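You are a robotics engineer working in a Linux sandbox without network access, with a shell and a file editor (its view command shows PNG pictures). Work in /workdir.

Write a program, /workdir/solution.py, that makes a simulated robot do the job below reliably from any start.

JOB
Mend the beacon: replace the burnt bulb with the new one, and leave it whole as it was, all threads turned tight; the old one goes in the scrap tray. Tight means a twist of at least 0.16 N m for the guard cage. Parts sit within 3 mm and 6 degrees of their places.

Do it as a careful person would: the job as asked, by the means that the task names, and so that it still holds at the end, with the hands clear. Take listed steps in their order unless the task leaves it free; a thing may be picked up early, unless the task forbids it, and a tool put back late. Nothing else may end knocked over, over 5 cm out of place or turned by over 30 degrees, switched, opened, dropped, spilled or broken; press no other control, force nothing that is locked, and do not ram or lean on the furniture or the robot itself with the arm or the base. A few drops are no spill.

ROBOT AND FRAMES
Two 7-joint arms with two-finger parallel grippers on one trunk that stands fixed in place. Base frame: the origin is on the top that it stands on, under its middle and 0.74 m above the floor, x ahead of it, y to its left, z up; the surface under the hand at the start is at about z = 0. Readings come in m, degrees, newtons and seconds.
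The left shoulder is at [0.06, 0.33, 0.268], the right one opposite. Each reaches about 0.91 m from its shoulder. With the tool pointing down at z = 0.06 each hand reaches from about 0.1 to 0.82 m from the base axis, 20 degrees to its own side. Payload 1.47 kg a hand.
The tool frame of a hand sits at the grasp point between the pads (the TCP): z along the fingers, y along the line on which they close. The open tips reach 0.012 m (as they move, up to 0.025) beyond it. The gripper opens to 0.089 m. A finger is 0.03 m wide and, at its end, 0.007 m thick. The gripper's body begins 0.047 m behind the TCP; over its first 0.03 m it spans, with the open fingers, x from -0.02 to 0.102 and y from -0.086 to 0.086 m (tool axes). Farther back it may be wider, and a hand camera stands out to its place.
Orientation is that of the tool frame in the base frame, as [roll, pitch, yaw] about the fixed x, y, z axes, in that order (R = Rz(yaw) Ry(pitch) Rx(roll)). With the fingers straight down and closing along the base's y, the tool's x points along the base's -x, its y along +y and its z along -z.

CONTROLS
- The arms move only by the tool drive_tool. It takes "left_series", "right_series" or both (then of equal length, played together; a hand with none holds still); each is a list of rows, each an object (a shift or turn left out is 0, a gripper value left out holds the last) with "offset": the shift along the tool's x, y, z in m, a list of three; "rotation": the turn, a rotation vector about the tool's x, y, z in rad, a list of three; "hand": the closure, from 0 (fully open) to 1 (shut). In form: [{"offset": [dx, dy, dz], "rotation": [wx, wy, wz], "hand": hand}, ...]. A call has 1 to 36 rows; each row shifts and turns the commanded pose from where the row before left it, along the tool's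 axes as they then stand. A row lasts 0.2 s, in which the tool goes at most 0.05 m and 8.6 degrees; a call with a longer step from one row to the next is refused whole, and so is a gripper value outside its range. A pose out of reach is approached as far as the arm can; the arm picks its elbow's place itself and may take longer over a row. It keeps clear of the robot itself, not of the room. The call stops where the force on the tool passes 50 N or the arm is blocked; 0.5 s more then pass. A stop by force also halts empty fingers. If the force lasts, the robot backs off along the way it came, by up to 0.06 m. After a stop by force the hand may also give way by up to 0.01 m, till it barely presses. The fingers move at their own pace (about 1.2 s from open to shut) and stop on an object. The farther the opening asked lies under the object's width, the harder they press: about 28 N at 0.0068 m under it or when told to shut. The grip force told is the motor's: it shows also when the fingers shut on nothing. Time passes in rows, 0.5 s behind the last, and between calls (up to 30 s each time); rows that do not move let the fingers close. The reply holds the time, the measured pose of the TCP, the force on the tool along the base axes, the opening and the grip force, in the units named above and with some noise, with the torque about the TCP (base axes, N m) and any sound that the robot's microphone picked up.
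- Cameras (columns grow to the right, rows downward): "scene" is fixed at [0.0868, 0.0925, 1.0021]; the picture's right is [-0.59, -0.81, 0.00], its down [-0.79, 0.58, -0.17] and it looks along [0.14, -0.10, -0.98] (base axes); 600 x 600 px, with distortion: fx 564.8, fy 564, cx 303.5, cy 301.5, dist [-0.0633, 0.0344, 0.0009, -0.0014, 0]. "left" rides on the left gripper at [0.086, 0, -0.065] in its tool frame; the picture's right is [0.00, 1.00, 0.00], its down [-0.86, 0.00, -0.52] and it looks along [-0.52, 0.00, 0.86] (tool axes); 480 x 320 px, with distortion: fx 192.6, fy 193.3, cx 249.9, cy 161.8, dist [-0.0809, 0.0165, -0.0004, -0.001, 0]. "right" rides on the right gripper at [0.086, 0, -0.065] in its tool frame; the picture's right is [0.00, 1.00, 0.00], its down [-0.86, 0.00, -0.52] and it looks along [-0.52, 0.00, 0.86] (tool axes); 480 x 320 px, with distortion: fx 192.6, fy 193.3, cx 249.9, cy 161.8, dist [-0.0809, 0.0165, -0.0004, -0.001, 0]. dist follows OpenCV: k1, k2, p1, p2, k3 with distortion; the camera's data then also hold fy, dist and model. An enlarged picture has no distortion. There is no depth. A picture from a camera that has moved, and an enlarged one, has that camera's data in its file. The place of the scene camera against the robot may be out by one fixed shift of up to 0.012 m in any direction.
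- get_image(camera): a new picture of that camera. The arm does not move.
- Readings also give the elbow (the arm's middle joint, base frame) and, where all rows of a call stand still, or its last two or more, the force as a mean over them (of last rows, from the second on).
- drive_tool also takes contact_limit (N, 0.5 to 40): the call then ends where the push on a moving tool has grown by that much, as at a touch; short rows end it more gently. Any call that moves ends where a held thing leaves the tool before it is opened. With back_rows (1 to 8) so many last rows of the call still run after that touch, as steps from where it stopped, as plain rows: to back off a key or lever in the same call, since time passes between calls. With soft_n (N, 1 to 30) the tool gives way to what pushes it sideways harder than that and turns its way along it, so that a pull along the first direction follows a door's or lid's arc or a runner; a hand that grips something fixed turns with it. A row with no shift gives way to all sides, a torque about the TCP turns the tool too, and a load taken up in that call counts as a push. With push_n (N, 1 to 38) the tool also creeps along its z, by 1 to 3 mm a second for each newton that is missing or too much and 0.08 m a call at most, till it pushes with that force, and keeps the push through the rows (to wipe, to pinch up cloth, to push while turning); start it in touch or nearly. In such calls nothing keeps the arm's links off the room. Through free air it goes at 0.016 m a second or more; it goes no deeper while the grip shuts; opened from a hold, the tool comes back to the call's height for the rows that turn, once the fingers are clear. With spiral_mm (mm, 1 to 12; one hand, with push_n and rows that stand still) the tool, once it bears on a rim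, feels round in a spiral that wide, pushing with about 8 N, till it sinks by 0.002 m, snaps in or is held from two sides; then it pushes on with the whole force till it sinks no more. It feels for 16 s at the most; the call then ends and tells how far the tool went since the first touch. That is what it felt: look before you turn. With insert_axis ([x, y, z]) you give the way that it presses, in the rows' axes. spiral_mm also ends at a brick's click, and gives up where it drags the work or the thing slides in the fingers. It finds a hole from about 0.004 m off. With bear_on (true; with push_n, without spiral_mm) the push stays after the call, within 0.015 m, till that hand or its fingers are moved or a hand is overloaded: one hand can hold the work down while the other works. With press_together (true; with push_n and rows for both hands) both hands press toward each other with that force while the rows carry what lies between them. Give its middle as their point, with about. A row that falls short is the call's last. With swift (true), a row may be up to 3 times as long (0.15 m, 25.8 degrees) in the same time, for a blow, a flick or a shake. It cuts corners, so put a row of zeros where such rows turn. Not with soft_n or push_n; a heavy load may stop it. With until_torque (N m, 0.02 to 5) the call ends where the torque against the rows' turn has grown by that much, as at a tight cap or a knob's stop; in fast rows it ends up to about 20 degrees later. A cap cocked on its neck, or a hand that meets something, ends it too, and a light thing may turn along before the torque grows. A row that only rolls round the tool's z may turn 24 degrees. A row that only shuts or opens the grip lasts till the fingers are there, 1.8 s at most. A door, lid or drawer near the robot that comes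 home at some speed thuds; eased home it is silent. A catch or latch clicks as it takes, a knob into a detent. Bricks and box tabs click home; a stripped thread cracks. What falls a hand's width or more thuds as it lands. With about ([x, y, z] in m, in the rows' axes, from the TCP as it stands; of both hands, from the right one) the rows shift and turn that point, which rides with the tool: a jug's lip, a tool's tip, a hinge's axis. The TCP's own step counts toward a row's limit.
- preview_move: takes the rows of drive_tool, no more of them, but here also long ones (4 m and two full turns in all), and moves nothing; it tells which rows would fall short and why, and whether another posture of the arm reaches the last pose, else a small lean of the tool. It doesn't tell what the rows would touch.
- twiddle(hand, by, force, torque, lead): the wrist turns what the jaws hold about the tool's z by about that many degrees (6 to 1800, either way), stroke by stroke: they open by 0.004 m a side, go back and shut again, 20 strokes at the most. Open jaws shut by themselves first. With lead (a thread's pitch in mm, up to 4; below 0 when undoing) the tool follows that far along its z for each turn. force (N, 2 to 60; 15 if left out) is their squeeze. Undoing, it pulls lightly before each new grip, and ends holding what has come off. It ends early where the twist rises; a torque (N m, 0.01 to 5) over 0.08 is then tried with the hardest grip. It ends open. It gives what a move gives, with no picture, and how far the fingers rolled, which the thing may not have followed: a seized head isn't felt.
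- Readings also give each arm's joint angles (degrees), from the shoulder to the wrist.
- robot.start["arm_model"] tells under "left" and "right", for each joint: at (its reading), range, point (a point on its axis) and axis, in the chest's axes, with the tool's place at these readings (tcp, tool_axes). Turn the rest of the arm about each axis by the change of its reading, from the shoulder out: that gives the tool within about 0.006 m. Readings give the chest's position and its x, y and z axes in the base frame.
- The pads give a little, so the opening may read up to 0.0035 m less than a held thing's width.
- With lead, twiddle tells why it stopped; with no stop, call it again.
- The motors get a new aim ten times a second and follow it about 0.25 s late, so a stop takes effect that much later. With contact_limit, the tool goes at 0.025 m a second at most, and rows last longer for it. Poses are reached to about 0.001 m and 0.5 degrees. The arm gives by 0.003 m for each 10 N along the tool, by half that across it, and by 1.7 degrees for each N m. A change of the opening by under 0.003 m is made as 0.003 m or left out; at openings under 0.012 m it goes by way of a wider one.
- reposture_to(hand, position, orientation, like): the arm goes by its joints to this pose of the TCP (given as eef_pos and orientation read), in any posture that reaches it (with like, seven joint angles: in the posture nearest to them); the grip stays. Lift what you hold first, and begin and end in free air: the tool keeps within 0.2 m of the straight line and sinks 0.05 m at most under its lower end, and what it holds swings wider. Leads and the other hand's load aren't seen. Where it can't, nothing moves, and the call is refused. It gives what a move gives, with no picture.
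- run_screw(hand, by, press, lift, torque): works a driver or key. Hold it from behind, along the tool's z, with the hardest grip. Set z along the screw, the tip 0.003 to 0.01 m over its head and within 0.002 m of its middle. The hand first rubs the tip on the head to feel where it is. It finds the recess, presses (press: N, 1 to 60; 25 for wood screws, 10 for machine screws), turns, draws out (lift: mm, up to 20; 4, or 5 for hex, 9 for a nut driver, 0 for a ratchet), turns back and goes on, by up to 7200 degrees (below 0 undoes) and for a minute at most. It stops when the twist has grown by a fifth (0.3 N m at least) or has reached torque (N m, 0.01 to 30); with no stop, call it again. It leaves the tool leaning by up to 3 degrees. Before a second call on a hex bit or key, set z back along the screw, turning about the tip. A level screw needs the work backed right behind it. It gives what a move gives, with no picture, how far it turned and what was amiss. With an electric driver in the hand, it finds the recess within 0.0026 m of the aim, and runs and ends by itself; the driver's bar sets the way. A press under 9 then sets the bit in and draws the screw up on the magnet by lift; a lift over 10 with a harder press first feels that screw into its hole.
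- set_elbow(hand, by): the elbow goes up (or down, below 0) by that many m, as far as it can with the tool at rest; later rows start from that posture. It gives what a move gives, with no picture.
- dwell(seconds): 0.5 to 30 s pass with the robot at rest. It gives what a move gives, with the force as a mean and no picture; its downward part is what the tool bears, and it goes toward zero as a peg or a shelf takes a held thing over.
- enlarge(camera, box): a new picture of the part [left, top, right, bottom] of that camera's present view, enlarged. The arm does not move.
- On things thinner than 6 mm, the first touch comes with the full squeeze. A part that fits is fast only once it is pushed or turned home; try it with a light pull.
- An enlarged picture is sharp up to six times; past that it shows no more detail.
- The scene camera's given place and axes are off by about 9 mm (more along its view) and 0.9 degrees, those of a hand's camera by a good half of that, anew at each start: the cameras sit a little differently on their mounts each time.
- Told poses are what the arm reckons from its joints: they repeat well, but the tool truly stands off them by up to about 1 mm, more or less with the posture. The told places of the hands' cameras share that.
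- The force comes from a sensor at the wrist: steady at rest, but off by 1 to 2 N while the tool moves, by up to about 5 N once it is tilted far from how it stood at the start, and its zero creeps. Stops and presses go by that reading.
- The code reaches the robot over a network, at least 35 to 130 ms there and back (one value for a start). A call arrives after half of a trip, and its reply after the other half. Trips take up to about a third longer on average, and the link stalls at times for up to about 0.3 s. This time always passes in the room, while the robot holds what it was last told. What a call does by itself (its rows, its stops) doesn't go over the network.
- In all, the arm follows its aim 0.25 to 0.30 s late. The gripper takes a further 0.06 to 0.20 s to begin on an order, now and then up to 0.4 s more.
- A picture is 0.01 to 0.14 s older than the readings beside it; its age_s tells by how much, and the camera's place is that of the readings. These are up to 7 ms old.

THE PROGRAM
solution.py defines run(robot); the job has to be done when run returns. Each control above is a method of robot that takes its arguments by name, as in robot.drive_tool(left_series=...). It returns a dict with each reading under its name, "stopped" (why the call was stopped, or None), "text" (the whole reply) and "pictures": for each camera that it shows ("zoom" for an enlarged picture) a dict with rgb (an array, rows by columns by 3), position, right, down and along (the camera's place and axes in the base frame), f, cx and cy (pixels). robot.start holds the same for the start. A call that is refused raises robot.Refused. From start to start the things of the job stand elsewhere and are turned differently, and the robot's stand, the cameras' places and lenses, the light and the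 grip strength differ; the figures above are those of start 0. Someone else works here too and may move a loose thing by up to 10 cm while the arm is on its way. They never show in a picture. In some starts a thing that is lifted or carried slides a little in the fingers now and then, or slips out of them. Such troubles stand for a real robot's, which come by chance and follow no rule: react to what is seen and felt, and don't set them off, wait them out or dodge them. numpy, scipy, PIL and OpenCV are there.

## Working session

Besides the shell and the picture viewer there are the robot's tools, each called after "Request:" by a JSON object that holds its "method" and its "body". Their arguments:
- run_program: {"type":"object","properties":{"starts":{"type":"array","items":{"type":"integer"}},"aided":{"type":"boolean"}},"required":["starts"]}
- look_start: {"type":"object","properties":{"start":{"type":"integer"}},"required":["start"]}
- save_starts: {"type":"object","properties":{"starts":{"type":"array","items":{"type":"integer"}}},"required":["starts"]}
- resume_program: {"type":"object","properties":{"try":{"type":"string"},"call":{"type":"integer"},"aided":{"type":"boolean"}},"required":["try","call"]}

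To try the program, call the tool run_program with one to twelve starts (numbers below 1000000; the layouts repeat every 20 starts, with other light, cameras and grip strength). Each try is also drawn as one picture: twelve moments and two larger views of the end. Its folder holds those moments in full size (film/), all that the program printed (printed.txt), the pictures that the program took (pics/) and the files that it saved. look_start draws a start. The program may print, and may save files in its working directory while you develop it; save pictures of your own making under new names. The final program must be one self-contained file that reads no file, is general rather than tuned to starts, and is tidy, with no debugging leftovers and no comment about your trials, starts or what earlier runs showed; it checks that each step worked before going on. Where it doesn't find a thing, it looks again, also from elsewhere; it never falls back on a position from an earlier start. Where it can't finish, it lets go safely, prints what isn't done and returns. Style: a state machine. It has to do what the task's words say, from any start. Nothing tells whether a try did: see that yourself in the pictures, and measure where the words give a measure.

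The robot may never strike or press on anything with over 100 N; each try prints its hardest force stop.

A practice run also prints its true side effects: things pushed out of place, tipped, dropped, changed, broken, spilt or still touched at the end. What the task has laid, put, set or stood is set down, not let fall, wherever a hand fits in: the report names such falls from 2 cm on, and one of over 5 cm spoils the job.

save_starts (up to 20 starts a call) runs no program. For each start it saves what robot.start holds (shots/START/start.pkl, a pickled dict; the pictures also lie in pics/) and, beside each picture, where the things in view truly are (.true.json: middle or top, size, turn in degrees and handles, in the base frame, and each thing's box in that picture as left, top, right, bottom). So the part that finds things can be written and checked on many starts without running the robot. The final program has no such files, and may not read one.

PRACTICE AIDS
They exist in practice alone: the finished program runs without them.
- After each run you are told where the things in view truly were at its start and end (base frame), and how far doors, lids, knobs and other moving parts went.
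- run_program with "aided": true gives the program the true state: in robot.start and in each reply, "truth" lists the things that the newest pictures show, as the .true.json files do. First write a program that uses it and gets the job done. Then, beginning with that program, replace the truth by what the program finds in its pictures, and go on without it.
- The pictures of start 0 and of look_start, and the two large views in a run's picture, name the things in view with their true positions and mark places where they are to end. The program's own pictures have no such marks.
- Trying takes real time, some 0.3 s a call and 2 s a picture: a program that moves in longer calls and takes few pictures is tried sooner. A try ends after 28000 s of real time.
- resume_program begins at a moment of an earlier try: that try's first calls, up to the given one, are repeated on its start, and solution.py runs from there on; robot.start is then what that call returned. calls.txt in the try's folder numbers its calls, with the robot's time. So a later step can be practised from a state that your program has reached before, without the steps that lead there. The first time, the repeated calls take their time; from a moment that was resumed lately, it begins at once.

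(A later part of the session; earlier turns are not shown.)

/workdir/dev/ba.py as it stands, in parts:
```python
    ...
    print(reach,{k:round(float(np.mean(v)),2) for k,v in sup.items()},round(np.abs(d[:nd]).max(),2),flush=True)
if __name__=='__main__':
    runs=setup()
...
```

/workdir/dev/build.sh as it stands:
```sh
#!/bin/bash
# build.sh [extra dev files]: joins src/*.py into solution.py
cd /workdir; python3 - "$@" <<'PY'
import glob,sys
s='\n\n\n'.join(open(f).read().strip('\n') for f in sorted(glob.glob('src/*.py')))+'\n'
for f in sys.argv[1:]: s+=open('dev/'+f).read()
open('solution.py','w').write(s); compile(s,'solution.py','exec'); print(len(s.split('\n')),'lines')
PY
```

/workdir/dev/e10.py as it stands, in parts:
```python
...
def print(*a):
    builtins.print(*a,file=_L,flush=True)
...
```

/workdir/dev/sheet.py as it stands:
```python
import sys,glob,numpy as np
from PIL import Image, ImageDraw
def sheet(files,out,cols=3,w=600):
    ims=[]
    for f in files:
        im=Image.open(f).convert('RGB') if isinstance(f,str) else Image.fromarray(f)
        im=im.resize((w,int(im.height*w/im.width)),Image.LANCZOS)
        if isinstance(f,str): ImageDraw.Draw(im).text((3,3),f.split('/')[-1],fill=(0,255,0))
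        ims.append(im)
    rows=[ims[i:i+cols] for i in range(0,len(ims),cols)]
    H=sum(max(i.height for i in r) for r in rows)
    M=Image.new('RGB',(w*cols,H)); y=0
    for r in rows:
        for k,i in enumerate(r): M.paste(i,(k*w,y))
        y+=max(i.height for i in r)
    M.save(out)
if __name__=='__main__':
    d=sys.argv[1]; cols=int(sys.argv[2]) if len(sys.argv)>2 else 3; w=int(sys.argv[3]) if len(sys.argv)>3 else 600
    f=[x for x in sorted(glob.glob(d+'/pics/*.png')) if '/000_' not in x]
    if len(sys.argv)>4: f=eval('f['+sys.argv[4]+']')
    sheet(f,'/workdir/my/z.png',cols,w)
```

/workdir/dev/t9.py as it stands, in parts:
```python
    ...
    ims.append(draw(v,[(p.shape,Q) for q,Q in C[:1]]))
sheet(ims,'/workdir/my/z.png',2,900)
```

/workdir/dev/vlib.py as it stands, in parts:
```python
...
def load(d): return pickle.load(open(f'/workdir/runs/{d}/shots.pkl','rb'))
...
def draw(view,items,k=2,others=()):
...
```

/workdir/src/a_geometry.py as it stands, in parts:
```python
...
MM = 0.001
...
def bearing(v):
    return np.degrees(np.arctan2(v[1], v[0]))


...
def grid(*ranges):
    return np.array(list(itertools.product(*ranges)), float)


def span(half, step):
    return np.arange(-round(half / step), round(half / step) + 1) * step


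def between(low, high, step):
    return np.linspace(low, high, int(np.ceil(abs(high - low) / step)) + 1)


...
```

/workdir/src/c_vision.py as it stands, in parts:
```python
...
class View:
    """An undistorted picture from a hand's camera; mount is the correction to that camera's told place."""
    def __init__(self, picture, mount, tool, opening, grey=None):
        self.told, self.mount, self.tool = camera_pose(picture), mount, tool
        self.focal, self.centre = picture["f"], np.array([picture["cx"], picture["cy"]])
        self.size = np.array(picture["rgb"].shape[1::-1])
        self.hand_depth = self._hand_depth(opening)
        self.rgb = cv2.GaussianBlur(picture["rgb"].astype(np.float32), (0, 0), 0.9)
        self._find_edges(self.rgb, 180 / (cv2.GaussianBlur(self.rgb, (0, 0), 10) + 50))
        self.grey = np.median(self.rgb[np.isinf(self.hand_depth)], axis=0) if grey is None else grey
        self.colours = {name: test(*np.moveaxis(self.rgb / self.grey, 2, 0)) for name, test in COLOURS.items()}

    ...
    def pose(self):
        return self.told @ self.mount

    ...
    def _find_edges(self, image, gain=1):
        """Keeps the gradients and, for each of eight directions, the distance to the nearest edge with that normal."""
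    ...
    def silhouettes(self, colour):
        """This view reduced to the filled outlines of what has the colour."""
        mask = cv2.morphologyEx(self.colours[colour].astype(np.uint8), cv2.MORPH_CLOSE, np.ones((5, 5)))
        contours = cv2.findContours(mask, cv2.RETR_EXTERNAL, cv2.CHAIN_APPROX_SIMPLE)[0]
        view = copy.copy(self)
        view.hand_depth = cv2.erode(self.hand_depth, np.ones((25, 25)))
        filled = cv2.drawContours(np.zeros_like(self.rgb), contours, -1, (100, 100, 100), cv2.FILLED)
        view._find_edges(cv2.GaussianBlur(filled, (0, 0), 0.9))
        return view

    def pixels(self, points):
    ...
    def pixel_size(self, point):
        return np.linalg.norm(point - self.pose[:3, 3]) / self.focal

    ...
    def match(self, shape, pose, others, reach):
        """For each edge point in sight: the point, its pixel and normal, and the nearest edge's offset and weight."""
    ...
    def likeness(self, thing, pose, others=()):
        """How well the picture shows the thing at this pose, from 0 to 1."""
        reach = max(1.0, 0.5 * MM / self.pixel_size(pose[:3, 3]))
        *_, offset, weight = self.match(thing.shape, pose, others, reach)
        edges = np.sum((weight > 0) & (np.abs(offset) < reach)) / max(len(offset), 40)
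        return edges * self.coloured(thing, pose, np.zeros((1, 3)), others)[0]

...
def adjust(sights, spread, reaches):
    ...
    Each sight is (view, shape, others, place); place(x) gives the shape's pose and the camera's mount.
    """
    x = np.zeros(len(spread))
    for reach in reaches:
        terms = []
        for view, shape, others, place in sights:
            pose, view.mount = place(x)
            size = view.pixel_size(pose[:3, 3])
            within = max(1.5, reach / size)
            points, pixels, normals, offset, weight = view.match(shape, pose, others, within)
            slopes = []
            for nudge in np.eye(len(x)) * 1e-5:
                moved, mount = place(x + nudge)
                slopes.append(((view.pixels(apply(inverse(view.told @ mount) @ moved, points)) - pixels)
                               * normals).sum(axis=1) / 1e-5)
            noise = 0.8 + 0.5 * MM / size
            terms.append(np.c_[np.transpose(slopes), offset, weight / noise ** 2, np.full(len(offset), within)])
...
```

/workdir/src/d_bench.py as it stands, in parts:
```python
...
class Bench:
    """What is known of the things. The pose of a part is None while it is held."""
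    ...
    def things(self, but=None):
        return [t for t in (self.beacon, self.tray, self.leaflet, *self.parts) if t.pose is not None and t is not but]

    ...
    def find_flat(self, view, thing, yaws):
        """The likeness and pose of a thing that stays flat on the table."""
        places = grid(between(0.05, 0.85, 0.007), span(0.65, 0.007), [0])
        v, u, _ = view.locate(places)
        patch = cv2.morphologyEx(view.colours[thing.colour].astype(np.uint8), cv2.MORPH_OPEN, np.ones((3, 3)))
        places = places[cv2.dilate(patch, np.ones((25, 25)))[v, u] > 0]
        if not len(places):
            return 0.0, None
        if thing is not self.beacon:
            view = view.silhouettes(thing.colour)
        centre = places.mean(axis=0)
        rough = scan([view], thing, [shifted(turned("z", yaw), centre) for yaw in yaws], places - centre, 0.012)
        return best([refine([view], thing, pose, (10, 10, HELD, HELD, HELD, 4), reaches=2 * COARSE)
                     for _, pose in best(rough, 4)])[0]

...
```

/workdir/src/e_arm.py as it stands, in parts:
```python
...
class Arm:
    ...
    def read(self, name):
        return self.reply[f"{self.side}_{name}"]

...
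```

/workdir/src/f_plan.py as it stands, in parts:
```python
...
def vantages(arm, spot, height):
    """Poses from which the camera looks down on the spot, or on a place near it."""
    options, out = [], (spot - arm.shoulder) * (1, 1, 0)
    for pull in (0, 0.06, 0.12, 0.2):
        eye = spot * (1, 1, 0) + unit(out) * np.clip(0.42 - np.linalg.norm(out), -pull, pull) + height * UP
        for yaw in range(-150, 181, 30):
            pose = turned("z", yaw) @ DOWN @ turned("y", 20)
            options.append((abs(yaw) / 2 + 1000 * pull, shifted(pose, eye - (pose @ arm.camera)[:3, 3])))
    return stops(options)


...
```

```bash
cd /workdir && cut -c1-220 runs/016_start0/log.txt; cat > dev/show.py <<'EOF'
"""show.py RUN i j k ... : views with the overlay of what the program believed"""
from vlib import *
def shots(r): return pickle.load(open(f'/workdir/runs/{r}/shots.pkl','rb'))
def view_of(s): return View(s['picture'],s['mount'],s['tool'],s['opening'],s['grey'])
def bench_of(s):
    b=Bench()
    for t in (b.beacon,b.tray,b.leaflet,*b.parts): t.pose=s['poses'].get(t.name)
    return b
def part_of(b,n): return next(p for p in b.parts if p.name==n)
if __name__=='__main__':
    ims=[]; r=None
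    for a in sys.argv[1:]:
        if '_' in a: r=a; S=shots(r); continue
        s=S[int(a)]; b=bench_of(s); v=view_of(s)
        items=[(t.shape,t.pose) for t in b.things()]
        if s['part'] and s['part'] not in s['poses'] and s['hold'] is not None and s['state'] in('lift','aim_off','lower'): items.append((part_of(b,s['part']).shape,s['tool']@s['hold']))
        im=draw(v,items if os.environ.get('OV','1')=='1' else [],others=items)
        cv2.putText(im,f"{r} #{a} {s['state']}",(5,20),0,0.7,(0,255,0),2); ims.append(im)
    sheet(ims,'/workdir/my/z.png',2 if len(ims)<7 else 3,800 if len(ims)<7 else 600)
EOF
cd dev; python3 show.py 016_start0 0 5 6 7 8 9
```

```text
[  0    0.0] SURVEY   left
[  5    6.5]   find_flat #0 1.1s beacon 0.45 (291.0 53.4 -0.0) tilt 0.0 yaw -86
[  5    6.5] CALIBRATE   left
[ 17   22.4]   calibrate #4 1.2s 4 views 0.83 mount (-1.4 0.3 -12.4) [-0.72 -0.2   0.22] beacon (289.9 50.5 -0.0) tilt 0.0 yaw -90
[ 17   22.4] TAKE_STOCK   left
[ 20   26.6]   find_flat #5 12.6s leaflet 0.92 (613.3 64.5 -0.0) tilt 0.0 yaw -78 ERR (2.3 -6.5) true tilt 0 yaw -78.0
[ 23   41.6]   find_flat #6 6.8s leaflet 0.69 (611.6 61.9 0.0) tilt 0.0 yaw -78 ERR (0.6 -9.1) true tilt 0 yaw -78.0
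[ 26   51.0]   find_flat #7 0.7s scrap tray 0.80 (296.2 -166.9 0.0) tilt 0.0 yaw 90 ERR (-3.8 13.1) true tilt 0 yaw -90.0
[ 29   59.8]   find_flat #8 0.8s scrap tray 0.47 (296.9 -181.6 0.0) tilt 0.0 yaw 90 ERR (-3.1 -1.6) true tilt 0 yaw -90.0
[ 32   62.2]   find_flat #9 0.8s scrap tray 0.47 (297.2 -182.1 0.0) tilt 0.0 yaw 90 ERR (-2.8 -2.1) true tilt 0 yaw -90.0
[ 35   64.4]   find_flat #10 0.7s scrap tray 0.47 (297.4 -181.9 0.0) tilt 0.0 yaw 90 ERR (-2.6 -1.9) true tilt 0 yaw -90.0
[ 38   66.6]   find_flat #11 0.7s scrap tray 0.48 (297.3 -181.7 0.0) tilt 0.0 yaw 90 ERR (-2.7 -1.7) true tilt 0 yaw -90.0
[ 41   68.9]   find_flat #12 0.8s scrap tray 0.50 (297.6 -181.9 0.0) tilt 0.0 yaw 90 ERR (-2.4 -1.9) true tilt 0 yaw -90.0
[ 44   71.1]   find_flat #13 0.7s scrap tray 0.48 (297.2 -181.9 0.0) tilt 0.0 yaw 90 ERR (-2.8 -1.9) true tilt 0 yaw -90.0
[ 47   73.3]   find_flat #14 0.7s scrap tray 0.50 (300.4 -181.7 0.0) tilt 0.0 yaw 89 ERR (0.4 -1.7) true tilt 0 yaw -90.0
[ 50   75.5]   find_flat #15 0.7s scrap tray 0.49 (297.1 -181.5 0.0) tilt 0.0 yaw 90 ERR (-2.9 -1.5) true tilt 0 yaw -90.0
[ 50   75.5] GIVE_UP   left the scrap tray was not found
[ 50   75.5] RETIRE  TABLE left
[ 52   81.7] REPORT  TABLE left
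[ 52   81.7] END moves 0 upsets 0 handovers 0 twist None trouble the scrap tray was not found cpu 32
```

View /workdir/my/z.png

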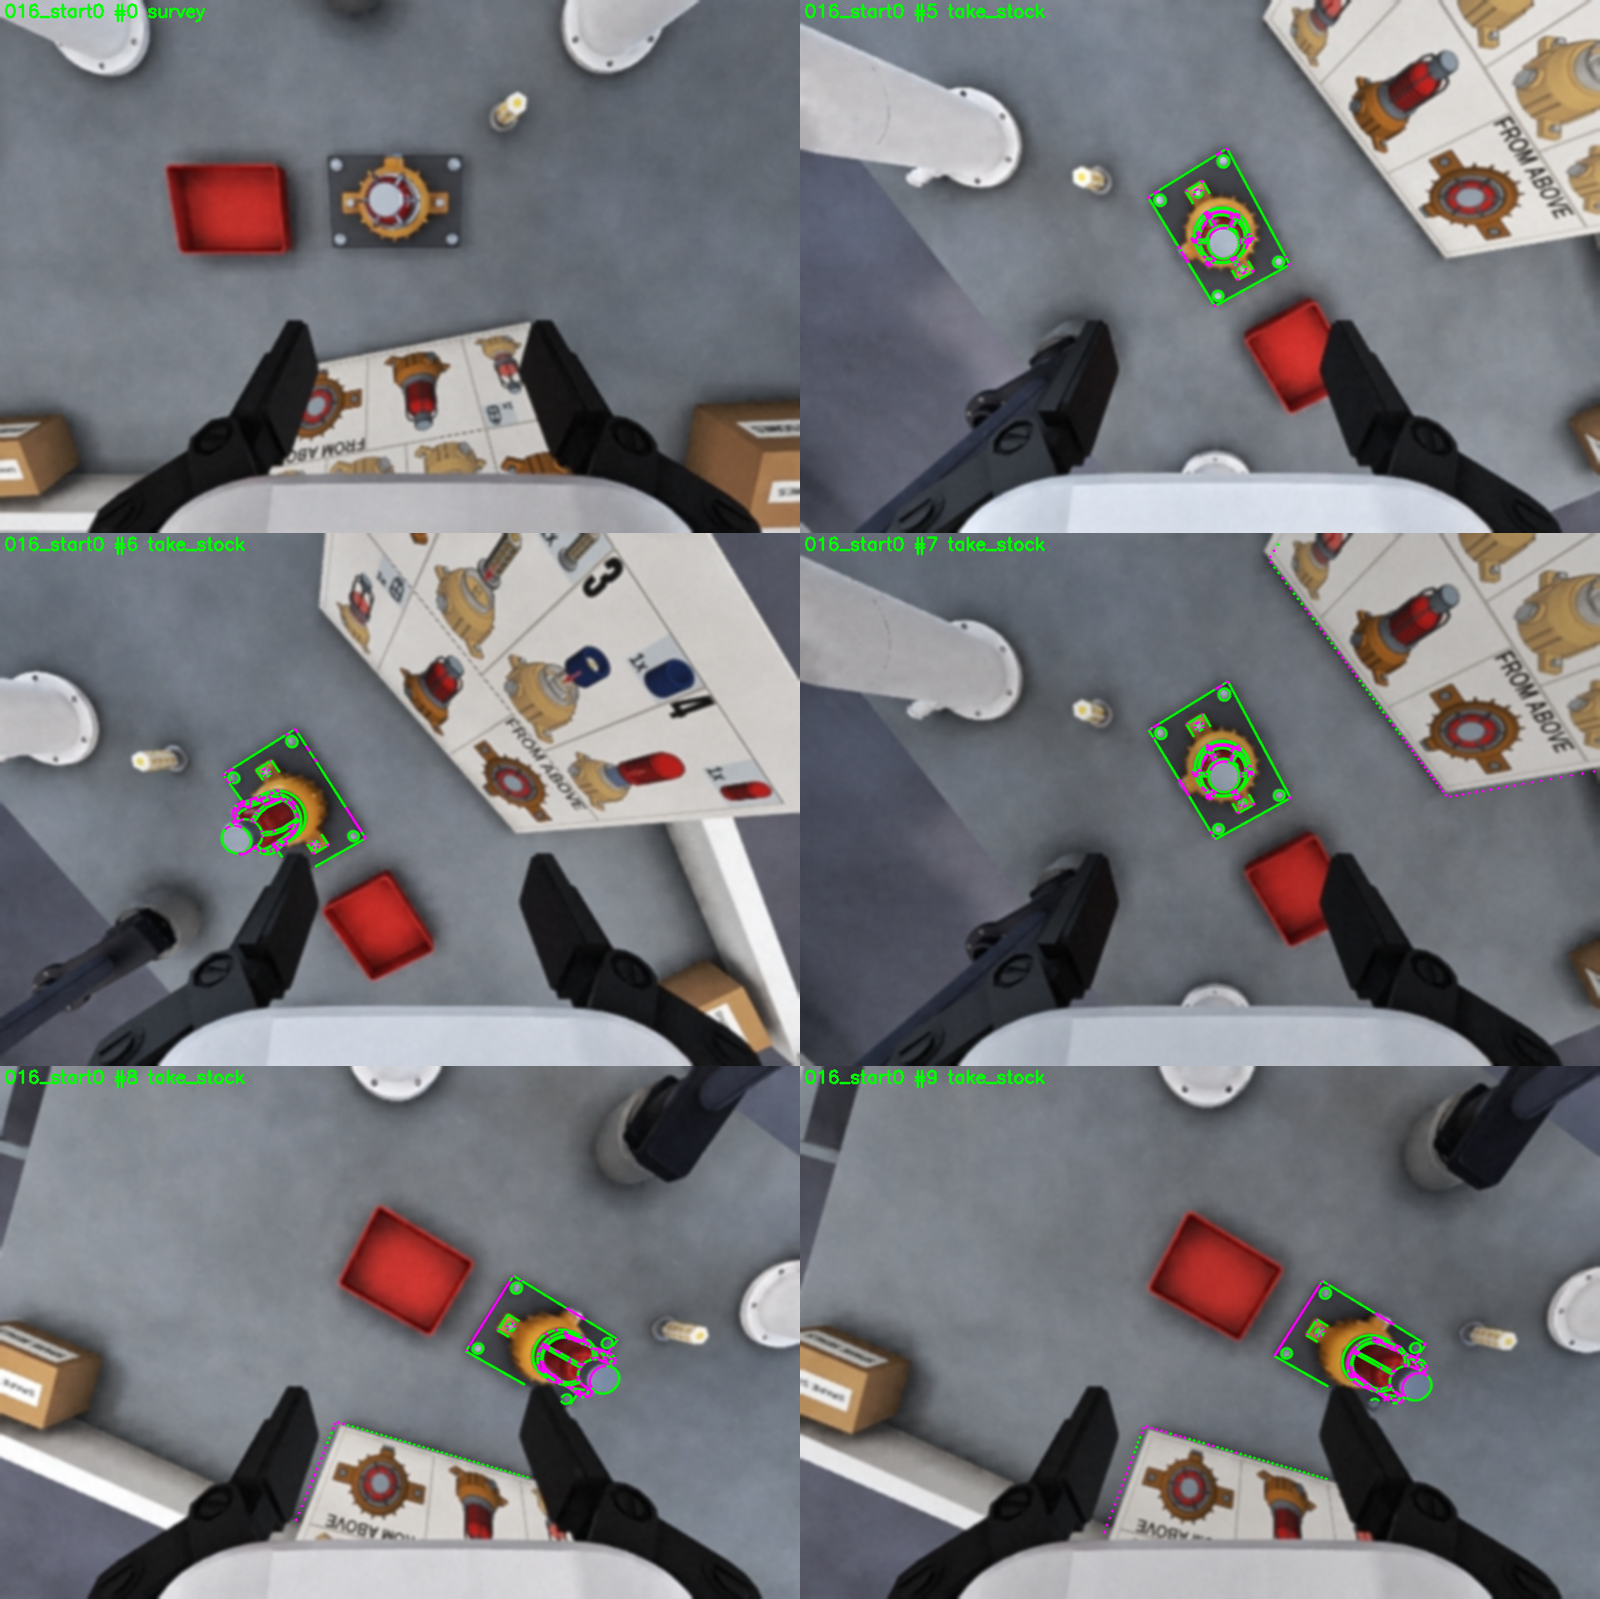

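```bash
cd /workdir/dev && cat > t10.py <<'EOF'
from show import *
for r in ('016_start0','016_start1'):
    S=shots(r)
    for k in (0,7,8,9):
        s=S[k]; b=bench_of(s); v=view_of(s)
        q,P=b.find_flat(v,b.tray,range(0,180,6)); w=v.silhouettes('red')
        pts,px,n,o,wt=w.match(b.tray.shape,P,(),4)
        out=np.sign(((px-px.mean(0))*n).sum(1))*o
        print(r,k,round(q,2),P[:2,3]*1000,np.percentile(out[wt>0],[10,30,50,70,90]),v.pixel_size(P[:3,3])*1000)
EOF
python3 t10.py; grep -c . ../runs/016_start1/log.txt; sed -n 1,12p ../runs/016_start1/log.txt | cut -c1-200
```

```text
016_start0 0 0.71 [ 297.3  -167.52] [-0.25 -0.25  0.18  0.25  3.34] 2.808399207354757
016_start0 7 0.8 [ 296.16 -166.87] [-0.27 -0.05  0.05  0.13  0.29] 2.8722250754890384
016_start0 8 0.47 [ 296.87 -181.57] [0.06 0.23 1.   1.94 2.11] 2.4889435628166523
016_start0 9 0.47 [ 297.17 -182.09] [0.06 0.29 0.97 1.95 2.13] 2.486276628180535
016_start1 0 0.44 [ 294.97 -179.86] [-0.02  0.24  0.25  1.25  1.25] 2.842319882733237
016_start1 7 0.49 [ 298.02 -182.18] [0.23 0.25 0.75 1.87 2.75] 2.435315417043274
016_start1 8 0.56 [ 305.37 -174.94] [-0.17  0.01  0.1   3.61  4.12] 2.645375745636661
016_start1 9 0.5 [ 298.23 -179.48] [-0.08  0.24  0.25  1.64  1.75] 2.8604118453178797
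34
[  0    0.0] SURVEY   left
[  5    6.3]   find_flat #0 1.2s beacon 0.79 (286.2 48.5 -0.0) tilt 0.0 yaw -90
[  5    6.3] CALIBRATE   left
[ 17   22.0]   calibrate #4 1.2s 4 views 0.83 mount (2.4 1.8 -2.2) [-0.29  0.06 -0.65] beacon (289.7 50.5 -0.0) tilt 0.0 yaw -90
[ 17   22.0] TAKE_STOCK   left
[ 20   25.8]   find_flat #5 13.7s leaflet 0.58 (154.9 303.7 -0.0) tilt 0.0 yaw -96 ERR (-405.1 332.7) true tilt 0 yaw -79.0
[ 23   46.6]   find_flat #6 5.4s leaflet 0.23 (108.0 438.9 0.0) tilt 0.0 yaw -109
[ 24   46.6]    preview: left hand would fall short: row 5, 6, 7, 8, 9, 10, 11, 12, 13, 14, 15, 16, 17, 18, 19, 20, 21, 22 (row 5: the arm would meet the robot's body; short by 0.025 m 
[ 25   46.6]    preview: left hand would fall short: row 4, 5, 6, 7, 8, 9, 10, 11, 12, 13, 14, 15, 16, 17, 18 (row 4: the arm would meet the robot's body; short by 0.018 m and 3.0 degre
[ 26   46.6]    preview: left hand would fall short: row 6, 7, 8, 9, 10, 11, 12, 13, 14, 15, 16, 17, 18, 19, 20, 22, 23, 24, 25, 26, 27 (row 6: the arm would meet the robot's body; shor
[ 27   46.6]    preview: left hand would fall short: row 4, 5, 6, 7, 8, 9, 10, 11, 12, 13, 14, 15, 16, 17 (row 4: the arm would meet the robot's body; short by 0.026 m and 9.0 degrees; 
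[ 28   46.6]    preview: left hand would fall short: row 6, 7, 8, 9, 10, 11, 12, 13, 14, 15, 16, 17, 18, 19, 20, 21, 22, 23, 24, 25, 26, 27 (row 6: the arm would meet the robot's body; 
```

```bash
cd /workdir && python3 - <<'EOF'
def sub(p,a,b,n=1):
    s=open(p).read(); assert s.count(a)>=1,(p,a); open(p,'w').write(s.replace(a,b))
sub('src/c_vision.py','''        filled = cv2.drawContours(np.zeros_like(self.rgb), contours, -1, (100, 100, 100), cv2.FILLED)
        view._find_edges(cv2.GaussianBlur(filled, (0, 0), 0.9))
''','''        filled = cv2.drawContours(np.zeros_like(self.rgb), contours, -1, (100, 100, 100), cv2.FILLED)
        view._find_edges(cv2.GaussianBlur(cv2.drawContours(filled, contours, -1, (25, 25, 25)), (0, 0), 0.9))
        view.slack = 2.0
''')
sub('src/c_vision.py','''        self.size = np.array(picture["rgb"].shape[1::-1])
''','''        self.size, self.slack = np.array(picture["rgb"].shape[1::-1]), 1.0     # an edge is true to `slack` pixels
''')
sub('src/c_vision.py','reach = max(1.0, 0.5 * MM / self','reach = max(self.slack, 0.5 * MM / self')
sub('src/c_vision.py','within = max(1.5, reach / size)','within = max(1.5 * view.slack, reach / size)')
sub('src/d_bench.py','''        places = grid(between(0.05, 0.85, 0.007), span(0.65, 0.007), [0])
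''','''        nearest = self.beacon.pose[0, 3] + 0.08 if thing is self.leaflet else 0.05
        places = grid(between(nearest, 0.85, 0.007), span(0.65, 0.007), [0])
''')
sub('src/f_plan.py','(abs(yaw) / 2 + 1000 * pull','(abs(yaw) + 1000 * pull')
EOF
cd dev; python3 t10.py; cat > t11.py <<'EOF'
from show import *
for r in ('016_start0','016_start1'):
    S=shots(r)
    for k in (0,5,6,7,8):
        s=S[k]; b=bench_of(S[6]); v=view_of(s); t0=time.time()
        q,P=b.find_flat(v,b.leaflet,range(-135,-44,4)); print(r,k,round(q,2),None if P is None else (P[:2,3]*1000,bearing(P[:,0])),time.time()-t0)
EOF
python3 t11.py; cd ..; dev/build.sh harness.py
```

```text
016_start0 0 0.89 [ 297.23 -163.92] [-0.75 -0.71 -0.58  0.82  1.16] 2.79793705922082
016_start0 7 0.79 [ 297.87 -168.76] [-0.28 -0.03  0.05  0.14  0.27] 2.877640904864027
016_start0 8 0.92 [ 298.85 -179.73] [0.22 0.35 0.45 0.53 0.66] 2.488726772365287
016_start0 9 0.93 [ 299.12 -180.22] [0.14 0.37 0.45 0.57 0.71] 2.4864194483230233
016_start1 0 0.75 [ 295.77 -177.99] [-0.14  0.11  0.37  0.47  4.01] 2.8366536869617525
016_start1 7 0.94 [ 299.42 -179.9 ] [0.05 0.41 0.53 0.79 0.9 ] 2.434296411767473
016_start1 8 0.8 [ 302.7  -176.83] [0.06 0.44 0.8  1.72 2.04] 2.6528831234560957
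016_start1 9 0.75 [ 299.61 -177.91] [-0.12  0.24  0.37  0.42  4.35] 2.855640081568199
016_start0 0 0.92 (array([599.22,  90.94]), np.float64(-78.14967320369216)) 5.1522300243377686
016_start0 5 0.92 (array([614.36,  65.58]), np.float64(-78.10150396302016)) 5.8963658809661865
016_start0 6 0.73 (array([612.96,  62.07]), np.float64(-78.19520799773628)) 4.713692903518677
016_start0 7 0.96 (array([614.02,  67.84]), np.float64(-78.13055260396833)) 2.8262627124786377
016_start0 8 0.82 (array([627.  ,   6.93]), np.float64(-78.26597801852455)) 4.72793984413147
016_start1 0 0.94 (array([556.94, -31.01]), np.float64(-78.95295418421748)) 2.8708505630493164
016_start1 5 0.5 (array([571.37, -20.43]), np.float64(-77.8659040692182)) 4.879715204238892
016_start1 6 0.27 (array([388.09, 163.63]), np.float64(-136.37772132191455)) 1.6995527744293213
016_start1 7 0.91 (array([561.3 , -29.97]), np.float64(-78.63595469270363)) 4.399369955062866
016_start1 8 0.7 (array([556.82, -21.19]), np.float64(-78.45130977683579)) 5.889129161834717
1576 lines
```

Request:
{"method": "run_program", "body": {"starts": [0,1,2,3], "aided": true}}

```text
start 0: the program ran to its end; ended at 174 s after 127 calls; force stops 0; side effects: none; picture: runs/017_start0/film.png
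truly, at the start (base frame, m): bulb middle [0.176, 0.198, 0.029], turned 89.0 degrees; beacon dome middle [0.29, 0.05, 0.095], turned -90.0 degrees; guard cage middle [0.29, 0.05, 0.106], turned -90.0 degrees; scrap tray top [0.3, -0.18, 0.004], turned -90.0 degrees; scrap tray middle [0.3, -0.18, 0.015], turned -90.0 degrees; leaflet middle [0.611, 0.071, 0.133], turned -78.0 degrees
truly, at the end (base frame, m): bulb middle [0.176, 0.198, 0.029], turned 89.0 degrees; beacon dome middle [0.29, 0.05, 0.095], turned -90.0 degrees; guard cage middle [0.339, 0.26, 0.048], turned -55.0 degrees; scrap tray top [0.3, -0.18, 0.004], turned -90.0 degrees
Stopped, as neither hand can reach the dome. Not done: scrap the burnt bulb, fit the new bulb, fit the holding collar, fit the dome, fit the guard cage, tighten the cage.

start 1: the program ran to its end; ended at 161 s after 126 calls; force stops 0; side effects: none; picture: runs/017_start1/film.png
truly, at the start (base frame, m): bulb middle [0.281, 0.296, 0.029], turned -77.0 degrees; beacon dome middle [0.29, 0.05, 0.095], turned -90.0 degrees; guard cage middle [0.29, 0.05, 0.106], turned -90.0 degrees; scrap tray top [0.3, -0.18, 0.004], turned -90.0 degrees; leaflet middle [0.56, -0.029, 0.133], turned -79.0 degrees; scrap tray middle [0.3, -0.18, 0.015], turned -90.0 degrees
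truly, at the end (base frame, m): bulb middle [0.281, 0.296, 0.029], turned -77.0 degrees; beacon dome middle [0.29, 0.05, 0.095], turned -90.0 degrees; guard cage middle [0.42, 0.278, 0.048], turned -40.0 degrees; scrap tray top [0.3, -0.18, 0.004], turned -90.0 degrees
Stopped, as neither hand can reach the dome. Not done: scrap the burnt bulb, fit the new bulb, fit the holding collar, fit the dome, fit the guard cage, tighten the cage.

start 2: the program ran to its end; ended at 428 s after 197 calls; force stops 0; side effects: none; picture: runs/017_start2/film.png
truly, at the start (base frame, m): bulb middle [0.175, 0.163, 0.029], turned 152.0 degrees; beacon dome middle [0.29, 0.1, 0.095], turned -90.0 degrees; guard cage middle [0.29, 0.1, 0.106], turned -90.0 degrees; scrap tray top [0.3, -0.13, 0.004], turned -90.0 degrees; scrap tray middle [0.3, -0.13, 0.015], turned -90.0 degrees; leaflet middle [0.521, 0.143, 0.133], turned -100.0 degrees
truly, at the end (base frame, m): bulb middle [0.175, 0.163, 0.029], turned 152.0 degrees; beacon dome middle [0.29, 0.1, 0.095], turned -91.0 degrees; guard cage middle [0.339, 0.301, 0.048], turned -112.0 degrees; scrap tray top [0.3, -0.13, 0.004], turned -90.0 degrees
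Stopped, as neither hand can reach the dome. Not done: scrap the burnt bulb, fit the new bulb, fit the holding collar, fit the dome, fit the guard cage, tighten the cage.

start 3: the program ran to its end; ended at 1382 s after 875 calls; force stops 0; side effects: none; picture: runs/017_start3/film.png
truly, at the start (base frame, m): bulb middle [0.405, -0.032, 0.029], turned 116.0 degrees; beacon dome middle [0.29, -0.05, 0.095], turned -90.0 degrees; guard cage middle [0.29, -0.05, 0.106], turned -90.0 degrees; scrap tray top [0.3, -0.28, 0.004], turned -90.0 degrees; scrap tray middle [0.3, -0.28, 0.015], turned -90.0 degrees; leaflet middle [0.623, -0.122, 0.133], turned -85.0 degrees
truly, at the end (base frame, m): bulb middle [0.405, -0.032, 0.029], turned 116.0 degrees; holding collar middle [0.419, 0.119, 0.013], turned -100.0 degrees; beacon dome middle [0.44, -0.14, 0.037], turned -100.0 degrees; guard cage middle [0.299, 0.16, 0.048], turned -47.0 degrees; burnt bulb middle [0.298, -0.284, 0.033], turned -90.0 degrees; scrap tray top [0.3, -0.28, 0.004], turned -90.0 degrees; scrap tray middle [0.3, -0.28, 0.015], turned -90.0 degrees
Stopped, as the new bulb could not be placed. Not done: fit the new bulb, fit the holding collar, fit the dome, fit the guard cage, tighten the cage.
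```

```bash
cd /workdir; cut -c1-200 runs/017_start0/log.txt | sed -n 1,62p; echo; sed -n 1,125p runs/017_start3/log.txt | cut -c1-200 | tail -75
```

```text
[  0    0.0] SURVEY   left
[  5    6.5]   find_flat #0 1.3s beacon 0.53 (286.8 52.5 -0.0) tilt 0.0 yaw -90
[  5    6.5] CALIBRATE   left
[ 17   22.9]   calibrate #4 1.4s 4 views 0.83 mount (-1.0 0.5 -12.0) [-0.7  -0.4   0.51] beacon (289.6 50.4 -0.0) tilt 0.0 yaw -90
[ 17   22.9] TAKE_STOCK   left
[ 21   33.6]   find_flat #5 7.4s leaflet 0.53 (793.6 -231.0 -0.0) tilt 0.0 yaw -88 ERR (182.6 -302.0) true tilt 0 yaw -78.0
[ 24   45.5]   find_flat #6 5.0s leaflet 0.91 (613.4 70.3 0.0) tilt 0.0 yaw -78 ERR (2.4 -0.7) true tilt 0 yaw -78.0
[ 27   53.9]   find_flat #7 6.2s leaflet 0.68 (609.5 78.5 0.0) tilt 0.0 yaw -78 ERR (-1.5 7.5) true tilt 0 yaw -78.0
[ 30   62.6]   find_flat #8 0.6s scrap tray 0.75 (298.1 -180.1 0.0) tilt 0.0 yaw 90 ERR (-1.9 -0.1) true tilt 0 yaw -90.0
[ 33   66.2]   find_flat #9 0.7s scrap tray 0.93 (299.7 -180.6 0.0) tilt 0.0 yaw 90 ERR (-0.3 -0.6) true tilt 0 yaw -90.0
[ 33   66.2] SEARCH new bulb  left
[ 36   69.8]   candidates #10 4.8s new bulb [0] 0.61 (177.7 199.3 29.2) tilt 0.1 yaw 30 ERR (1.7 1.3 0.2) true tilt 0 yaw 89.0 | 0.52 (291.8 -4.5 29.1) tilt 1.4 yaw 0 ERR (115.8 -202.5 0.1) true tilt 
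[ 37   69.8]   confirm #11 0.2s new bulb 0.64 (178.0 199.2 29.3) tilt 0.4 yaw 29 ERR (2.0 1.2 0.3) true tilt 0 yaw 89.0
[ 37   69.8] APPROACH guard cage TABLE left
[ 41   79.6]   confirm #12 0.6s guard cage 0.66 (289.7 50.9 106.0) tilt 0.1 yaw -91 ERR (-0.3 0.9 -0.0) true tilt 0 yaw -90.0
[ 43   81.3] DESCEND guard cage TABLE left
[ 44   84.9]    l 15 {'contact_limit': 5} p=(289.0 50.6 163.3) F=[-0.1, 0.3, 0.4] Tz=0.0 w=0.0541 j7=-67.2  
[ 44   84.9] UNSCREW guard cage TABLE left
[ 60  131.4]    l 7 {'contact_limit': 5} p=(288.7 50.4 179.1) F=[0.2, 0.0, -0.7] Tz=0.0 w=0.0313 j7=138.8  
[ 60  131.4] LIFT guard cage TABLE left
[ 61  135.0]    l 15 {'contact_limit': 12} p=(288.8 49.8 254.8) F=[0.2, 0.4, -1.3] Tz=0.01 w=0.0313 j7=138.8  
[ 62  135.0]   in_hand #13 2.5s guard cage 0.71 hold (-0.1 -0.4 108.0) swing 0.5 | (288.7 49.4 194.8) tilt 0.6 yaw 128 ERR (-0.3 0.4 0.8) true tilt 1 yaw -52.0
[ 62  135.0] CARRY guard cage TABLE left
[ 64  141.6] AIM_OFF guard cage TABLE left
[ 65  141.6]   in_hand #14 1.0s guard cage 0.73 hold (-0.3 -0.3 108.2) swing 0.5 | (338.2 259.7 159.4) tilt 0.6 yaw 124 ERR (-0.8 0.7 0.4) true tilt 1 yaw -55.0
[ 65  141.6] LOWER guard cage TABLE left
[ 67  151.4]    l 36 {'contact_limit': 3} p=(338.8 260.5 130.1) F=[0.4, 0.3, -0.4] Tz=0.0 w=0.0313 j7=108.2  
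[ 68  154.1]    l 12 {'contact_limit': 3} p=(339.5 260.7 108.7) F=[0.0, 0.8, 0.9] Tz=0.0 w=0.0313 j7=107.9 stopped in row 11 (left hand): the force on the to 
[ 68  154.1] RELEASE guard cage TABLE left
[ 70  157.5] CHECK guard cage TABLE left
[ 71  157.5]   confirm #15 0.3s guard cage 0.66 (339.0 260.4 47.8) tilt 0.2 yaw 124 ERR (-0.0 0.4 -0.2) true tilt 0 yaw -55.0
[ 71  157.5] APPROACH dome TABLE left
[ 72  159.2] CHANGE_ARM dome TABLE left
[ 75  166.0]    l 0 {'hand': 'left', 'position': [0.2751, 0.5609, 0.3601], 'orientation': [180.0, 0.0, 90.8], 'like': [77.4, -37.8, -39.9, 109.8, -23.6, 100.1, -140.4]} p=(275.3 560.8 360.3) F=[0.2, 0
[ 76  166.0]    preview: right hand would fall short: row 7, 8, 9, 10, 11, 12, 13, 14, 15, 16, 17, 18, 19 (row 7: the arm would meet the robot's body; short by 0.02 m and 11.0 degrees; 
[ 77  166.0]    preview: right hand would fall short: row 7, 8, 9, 10, 11, 12, 13, 14, 15, 16, 17, 18, 19, 20 (row 7: the arm would meet the robot's body; short by 0.007 m and 4.0 degre
[ 78  166.0]    preview: right hand would fall short: row 8, 9, 10, 11, 12, 13, 14, 15, 16, 17, 18, 19, 20, 21 (row 8: the arm would meet the robot's body; short by 0.01 m and 5.0 degre
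[ 79  166.0]    preview: right hand would fall short: row 9, 10, 11, 12, 13, 14, 15, 16, 17, 18, 19, 20, 21 (row 9: the arm would meet the robot's body; short by 0.007 m and 3.0 degrees
[ 80  166.0]    preview: right hand would fall short: row 7, 8, 9, 10, 11, 12, 13, 14, 15, 16, 17, 18, 19 (row 7: the arm would meet the robot's body; short by 0.022 m and 14.0 degrees;
[ 81  166.0]    preview: right hand would fall short: row 6, 7, 8, 9, 10, 11, 12, 13, 14, 15, 16, 17, 18 (row 6: the arm would meet the robot's body; short by 0.004 m and 3.0 degrees; a
[ 82  166.0]    preview: right hand would fall short: row 10, 11, 12, 13, 14, 15, 16, 17, 18, 19 (row 10: the arm would meet the robot's body; short by 0.007 m and 3.0 degrees; another 
[ 83  166.0]    preview: right hand would fall short: row 7, 8, 9, 10, 11, 12, 13, 14, 15, 16, 17, 18, 19 (row 7: the arm would meet the robot's body; short by 0.01 m and 6.0 degrees; a
[ 84  166.0]    preview: right hand would fall short: row 20, 21, 22, 23, 24 (row 20: joint 1, 7 at its end (1 is at the shoulder); short by 0.026 m and 6.0 degrees; no clear posture re
[ 85  166.0]    preview: right hand would fall short: row 11, 12, 13, 14, 15, 16, 17 (row 11: joint 1, 7 at its end (1 is at the shoulder); short by 0.028 m and 10.0 degrees; another po
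[ 86  166.0]    preview: right hand would fall short: row 8, 9, 10, 11, 12, 13, 14, 15, 16, 17, 18, 19, 20 (row 8: the arm would meet the robot's body; short by 0.013 m and 7.0 degrees;
[ 87  166.0]    preview: right hand would fall short: row 6, 7, 8, 9, 10, 11, 12, 13, 14, 15, 16, 17, 18 (row 6: the arm would meet the robot's body; short by 0.007 m and 4.0 degrees; a
[ 87  166.0] CHANGE_ARM dome TABLE right
[ 90  169.6]    r 0 {'hand': 'right', 'position': [0.2805, -0.5594, 0.3601], 'orientation': [180.0, 0.0, -150.0], 'like': [55.7, -19.1, -17.2, 106.1, -5.6, 92.1, -140.8]} p=(280.4 -559.4 360.2) F=[0.0
[ 90  169.6] APPROACH dome TABLE left
[ 90  169.6] CHANGE_ARM dome TABLE left
[ 93  171.9]    l 0 {'hand': 'left', 'position': [0.2797, 0.5603, 0.3593], 'orientation': [179.7, 0.1, 90.2], 'like': [77.4, -37.8, -39.9, 109.8, -23.6, 100.1, -140.4]} p=(279.7 560.3 359.4) F=[0.5, 0
[ 94  171.9]    preview: right hand would fall short: row 2, 3, 4, 5, 6, 7, 8, 9, 10, 11, 12, 13, 14 (row 2: the arm would meet the robot's body; short by 0.011 m and 6.0 degrees; anoth
[ 95  171.9]    preview: right hand would fall short: row 2, 3, 4, 5, 6, 7, 8, 9, 10, 11, 12, 13, 14, 15 (row 2: the arm would meet the robot's body; short by 0.008 m and 4.0 degrees; a
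[ 96  171.9]    preview: right hand would fall short: row 3, 4, 5, 6, 7, 8, 9, 10, 11, 12, 13, 14, 15 (row 3: the arm would meet the robot's body; short by 0.03 m and 14.0 degrees; anot
[ 97  171.9]    preview: right hand would fall short: row 3, 4, 5, 6, 7, 8, 9, 10, 11, 12, 13, 14, 15, 16 (row 3: the arm would meet the robot's body; short by 0.01 m and 4.0 degrees; a
[ 98  171.9]    preview: right hand would fall short: row 2, 3, 4, 5, 6, 7, 8, 9, 10, 11, 12, 13, 14 (row 2: the arm would meet the robot's body; short by 0.012 m and 7.0 degrees; anoth
[ 99  171.9]    preview: right hand would fall short: row 2, 3, 4, 5, 6, 7, 8, 9, 10, 11, 12, 13, 14 (row 2: the arm would meet the robot's body; short by 0.014 m and 8.0 degrees; anoth
[100  171.9]    preview: right hand would fall short: row 7, 8, 9, 10, 11, 12, 13, 14, 15, 16, 17 (row 7: the arm would meet the robot's body; short by 0.015 m and 6.0 degrees; another 
[101  171.9]    preview: right hand would fall short: row 2, 3, 4, 5, 6, 7, 8, 9, 10, 11, 12, 13, 14, 15 (row 2: the arm would meet the robot's body; short by 0.009 m and 5.0 degrees; a
[102  171.9]    preview: right hand would fall short: row 9, 10, 11, 12, 13, 14, 15 (row 9: the arm would meet the robot's body; short by 0.034 m and 11.0 degrees; another posture of th
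[103  171.9]    preview: right hand would fall short: row 2, 3, 4, 5, 6, 7, 8, 9, 10, 11, 12, 13, 14, 15 (row 2: the arm would meet the robot's body; short by 0.004 m and 2.0 degrees; a
[104  171.9]    preview: right hand would fall short: row 2, 3, 4, 5, 6, 7, 8, 9, 10, 11, 12, 13, 14 (row 2: the arm would meet the robot's body; short by 0.014 m and 8.0 degrees; anoth

[102  187.4] DESCEND holding collar TABLE left
[103  191.0]    l 15 {'contact_limit': 5} p=(289.1 -50.7 97.9) F=[-0.3, -0.4, -0.2] Tz=0.01 w=0.0627 j7=101.1  
[104  193.0] LIFT holding collar TABLE left
[105  196.4]    l 14 {'contact_limit': 12} p=(289.8 -50.7 167.4) F=[0.0, -0.3, -0.1] Tz=0.0 w=0.0403 j7=98.5  
[106  196.4]   in_hand #23 0.4s holding collar 0.84 hold (0.9 -0.3 36.1) swing 0.2 | (290.3 -50.0 144.3) tilt 0.1 yaw -90 ERR (0.3 -0.0 0.3) true tilt 0 yaw -90.0
[106  196.4] CARRY holding collar TABLE left
[108  200.6] AIM_OFF holding collar TABLE left
[109  200.6]   in_hand #24 0.6s holding collar 0.81 hold (0.9 -0.6 36.4) swing 0.2 | (419.1 119.2 122.7) tilt 0.1 yaw -99 ERR (0.1 -0.8 -0.3) true tilt 0 yaw -100.0
[109  200.6] LOWER holding collar TABLE left
[111  210.0]    l 36 {'contact_limit': 3} p=(418.4 118.4 55.7) F=[0.3, -0.2, 0.0] Tz=0.01 w=0.0403 j7=60.7  
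[112  212.5]    l 12 {'contact_limit': 3} p=(418.5 118.1 36.1) F=[-0.4, 0.2, 1.1] Tz=0.01 w=0.0403 j7=61.0 stopped in row 10 (left hand): the force on the to 
[112  212.5] RELEASE holding collar TABLE left
[114  215.7] CHECK holding collar TABLE left
[115  215.7]   confirm #25 0.1s holding collar 0.81 (419.3 119.1 13.1) tilt 0.5 yaw -99 ERR (0.3 0.1 0.1) true tilt 0 yaw -100.0
[115  215.7] APPROACH burnt bulb TRAY left
[119  219.9]   confirm #26 0.6s burnt bulb 0.61 (290.3 -50.1 87.0) tilt 0.2 yaw -90 ERR (0.3 -0.1 -0.0) true tilt 0 yaw -90.0
[121  221.6] DESCEND burnt bulb TRAY left
[122  225.2]    l 15 {'contact_limit': 5} p=(289.7 -50.8 105.0) F=[-0.3, -0.5, 0.1] Tz=0.01 w=0.0433 j7=121.2  
[123  226.7] LIFT burnt bulb TRAY left
[124  228.7]    l 7 {'contact_limit': 12} p=(289.7 -50.3 135.6) F=[0.2, -0.4, -0.6] Tz=0.01 w=0.0217 j7=119.6  
[125  228.7]   in_hand #27 1.7s burnt bulb 0.53 hold (0.9 -0.1 47.5) swing 0.1 | (290.1 -49.4 117.1) tilt 0.0 yaw -90 ERR (0.1 -0.4 0.1) true tilt 0 yaw -91.0
[125  228.7] CARRY burnt bulb TRAY left
[127  234.3] AIM_OFF burnt bulb TRAY left
[128  234.3]   in_hand #28 1.0s burnt bulb 0.53 hold (3.0 -0.3 46.4) swing 0.3 | (300.3 -279.8 141.0) tilt 0.3 yaw -90 ERR (1.3 2.2 1.0) true tilt 0 yaw -90.0
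[129  234.3]   find_flat #29 0.7s scrap tray 0.92 (300.4 -279.3 0.0) tilt 0.0 yaw 90 ERR (0.4 0.7) true tilt 0 yaw -90.0
[129  234.3] LOWER burnt bulb TRAY left
[131  244.9]    l 36 {'contact_limit': 3} p=(298.3 -284.5 72.1) F=[0.5, -0.1, -0.4] Tz=0.01 w=0.0217 j7=136.8  
[132  247.6]    l 11 {'contact_limit': 3} p=(297.7 -285.1 51.3) F=[-0.3, -0.5, 0.3] Tz=0.0 w=0.0217 j7=137.1 stopped in row 11 (left hand): the force on the to 
[132  247.6] RELEASE burnt bulb TRAY left
[134  251.2] CHECK burnt bulb TRAY left
[135  251.2]   confirm #30 0.2s burnt bulb 0.74 (298.3 -283.6 33.9) tilt 0.4 yaw -30 ERR (0.3 0.4 0.9) true tilt 0 yaw -90.0
[135  251.2] APPROACH new bulb SOCKET left
[138  254.3]   confirm #31 0.4s new bulb 0.76 (405.6 -32.3 29.5) tilt 0.3 yaw 55 ERR (0.6 -0.3 0.5) true tilt 0 yaw 116.0
[140  255.8] DESCEND new bulb SOCKET left
[141  259.4]    l 15 {'contact_limit': 5} p=(405.1 -32.8 46.1) F=[0.4, -0.3, -0.2] Tz=0.02 w=0.0437 j7=80.8  
[142  259.4]   confirm #32 0.4s new bulb 0.49 (405.3 -32.2 29.3) tilt 1.5 yaw 55 ERR (0.3 -0.2 0.3) true tilt 0 yaw 116.0
[142  259.4] WITHDRAW new bulb SOCKET left
[143  262.1] SEARCH new bulb SOCKET left
[146  269.8]   candidates #33 4.7s new bulb [0] 0.46 (404.8 -32.7 29.2) tilt 0.5 yaw -3 ERR (-0.2 -0.7 0.2) true tilt 0 yaw 116.0 | 0.30 (526.5 -17.9 29.1) tilt 0.8 yaw 34 ERR (121.5 14.1 0.1) true ti
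[147  269.8]   confirm #34 0.7s new bulb 0.39 (404.9 -32.6 29.3) tilt 0.4 yaw -4 ERR (-0.1 -0.6 0.3) true tilt 0 yaw 116.0
[153  280.4]   pinpoint #36 0.4s new bulb 0.71 (404.8 -32.1 28.9) tilt 0.1 yaw -4 ERR (-0.2 -0.1 -0.1) true tilt 0 yaw 116.0
[153  280.4] APPROACH new bulb SOCKET left
[156  283.2]   confirm #37 0.7s new bulb 0.78 (404.1 -32.4 29.2) tilt 0.2 yaw 56 ERR (-0.9 -0.4 0.2) true tilt 0 yaw 116.0
[158  284.9] DESCEND new bulb SOCKET left
[159  288.6]    l 15 {'contact_limit': 5} p=(403.3 -33.0 46.6) F=[0.5, -0.5, 0.5] Tz=0.01 w=0.0437 j7=-93.3  
[160  288.6]   confirm #38 0.7s new bulb 0.18 (415.7 -35.9 29.3) tilt 0.3 yaw 59 ERR (10.7 -3.9 0.3) true tilt 0 yaw 116.0
[160  288.6] WITHDRAW new bulb SOCKET left
[161  291.5] SEARCH new bulb SOCKET left
[164  294.4]   candidates #39 4.2s new bulb [0] 0.45 (404.8 -32.6 29.2) tilt 0.1 yaw -2 ERR (-0.2 -0.6 0.2) true tilt 0 yaw 116.0 | 0.35 (529.2 -17.7 29.1) tilt 1.7 yaw 31 ERR (124.2 14.3 0.1) true ti
[165  294.4]   confirm #40 0.4s new bulb 0.38 (404.9 -32.5 29.4) tilt 0.3 yaw -3 ERR (-0.1 -0.5 0.4) true tilt 0 yaw 116.0
[171  304.4]   pinpoint #42 0.2s new bulb 0.69 (405.0 -32.3 29.2) tilt 0.2 yaw -4 ERR (0.0 -0.3 0.2) true tilt 0 yaw 116.0
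[171  304.4] APPROACH new bulb SOCKET left
[174  306.9]   confirm #43 0.4s new bulb 0.78 (404.3 -32.6 29.5) tilt 0.2 yaw 56 ERR (-0.7 -0.6 0.5) true tilt 0 yaw 116.0
[176  308.3] DESCEND new bulb SOCKET left
[177  311.9]    l 15 {'contact_limit': 5} p=(403.0 -33.3 46.2) F=[0.5, -0.5, 0.4] Tz=0.02 w=0.0437 j7=-92.3  
[178  311.9]   confirm #44 0.4s new bulb 0.30 (404.5 -32.8 29.6) tilt 0.7 yaw 54 ERR (-0.5 -0.8 0.6) true tilt 0 yaw 116.0
[178  311.9] WITHDRAW new bulb SOCKET left
[179  314.5] SEARCH new bulb SOCKET left
[182  317.5]   candidates #45 4.8s new bulb [0] 0.47 (404.8 -32.6 29.3) tilt 0.4 yaw -3 ERR (-0.2 -0.6 0.3) true tilt 0 yaw 116.0 | 0.30 (526.5 -17.8 29.1) tilt 0.8 yaw 35 ERR (121.5 14.2 0.1) true ti
[183  317.5]   confirm #46 0.8s new bulb 0.39 (404.9 -32.5 29.4) tilt 0.3 yaw 55 ERR (-0.1 -0.5 0.4) true tilt 0 yaw 116.0
[189  328.4]   pinpoint #48 0.2s new bulb 0.69 (404.9 -32.2 28.7) tilt 0.1 yaw 57 ERR (-0.1 -0.2 -0.3) true tilt 0 yaw 116.0
[189  328.4] APPROACH new bulb SOCKET left
[192  331.1]   confirm #49 0.7s new bulb 0.78 (404.4 -32.6 29.4) tilt 0.2 yaw 116 ERR (-0.6 -0.6 0.4) true tilt 0 yaw 116.0
[194  332.9] DESCEND new bulb SOCKET left
[195  336.5]    l 15 {'contact_limit': 5} p=(403.4 -33.4 46.9) F=[0.7, 0.3, 0.3] Tz=0.0 w=0.0437 j7=-91.9  
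[196  336.5]   confirm #50 0.6s new bulb 0.13 (403.6 -33.2 29.7) tilt 0.2 yaw 116 ERR (-1.4 -1.2 0.7) true tilt 0 yaw 116.0
[196  336.5] WITHDRAW new bulb SOCKET left
[197  339.3] SEARCH new bulb SOCKET left
[200  342.2]   candidates #51 4.4s new bulb [0] 0.46 (405.0 -32.6 29.2) tilt 0.4 yaw -4 ERR (-0.0 -0.6 0.2) true tilt 0 yaw 116.0 | 0.31 (526.3 -17.9 29.1) tilt 0.7 yaw 34 ERR (121.3 14.1 0.1) true ti
[201  342.2]   confirm #52 0.7s new bulb 0.39 (404.9 -32.5 29.4) tilt 0.3 yaw -4 ERR (-0.1 -0.5 0.4) true tilt 0 yaw 116.0
[207  352.7]   pinpoint #54 0.4s new bulb 0.70 (404.9 -32.2 28.6) tilt 0.1 yaw -3 ERR (-0.1 -0.2 -0.4) true tilt 0 yaw 116.0
[207  352.7] APPROACH new bulb SOCKET left
[210  355.5]   confirm #55 0.6s new bulb 0.77 (404.5 -32.6 29.5) tilt 0.3 yaw -4 ERR (-0.5 -0.6 0.5) true tilt 0 yaw 116.0
[212  357.2] DESCEND new bulb SOCKET left
[213  360.8]    l 15 {'contact_limit': 5} p=(403.4 -33.9 46.5) F=[0.1, -0.4, 0.2] Tz=0.0 w=0.0437 j7=-90.3  
```

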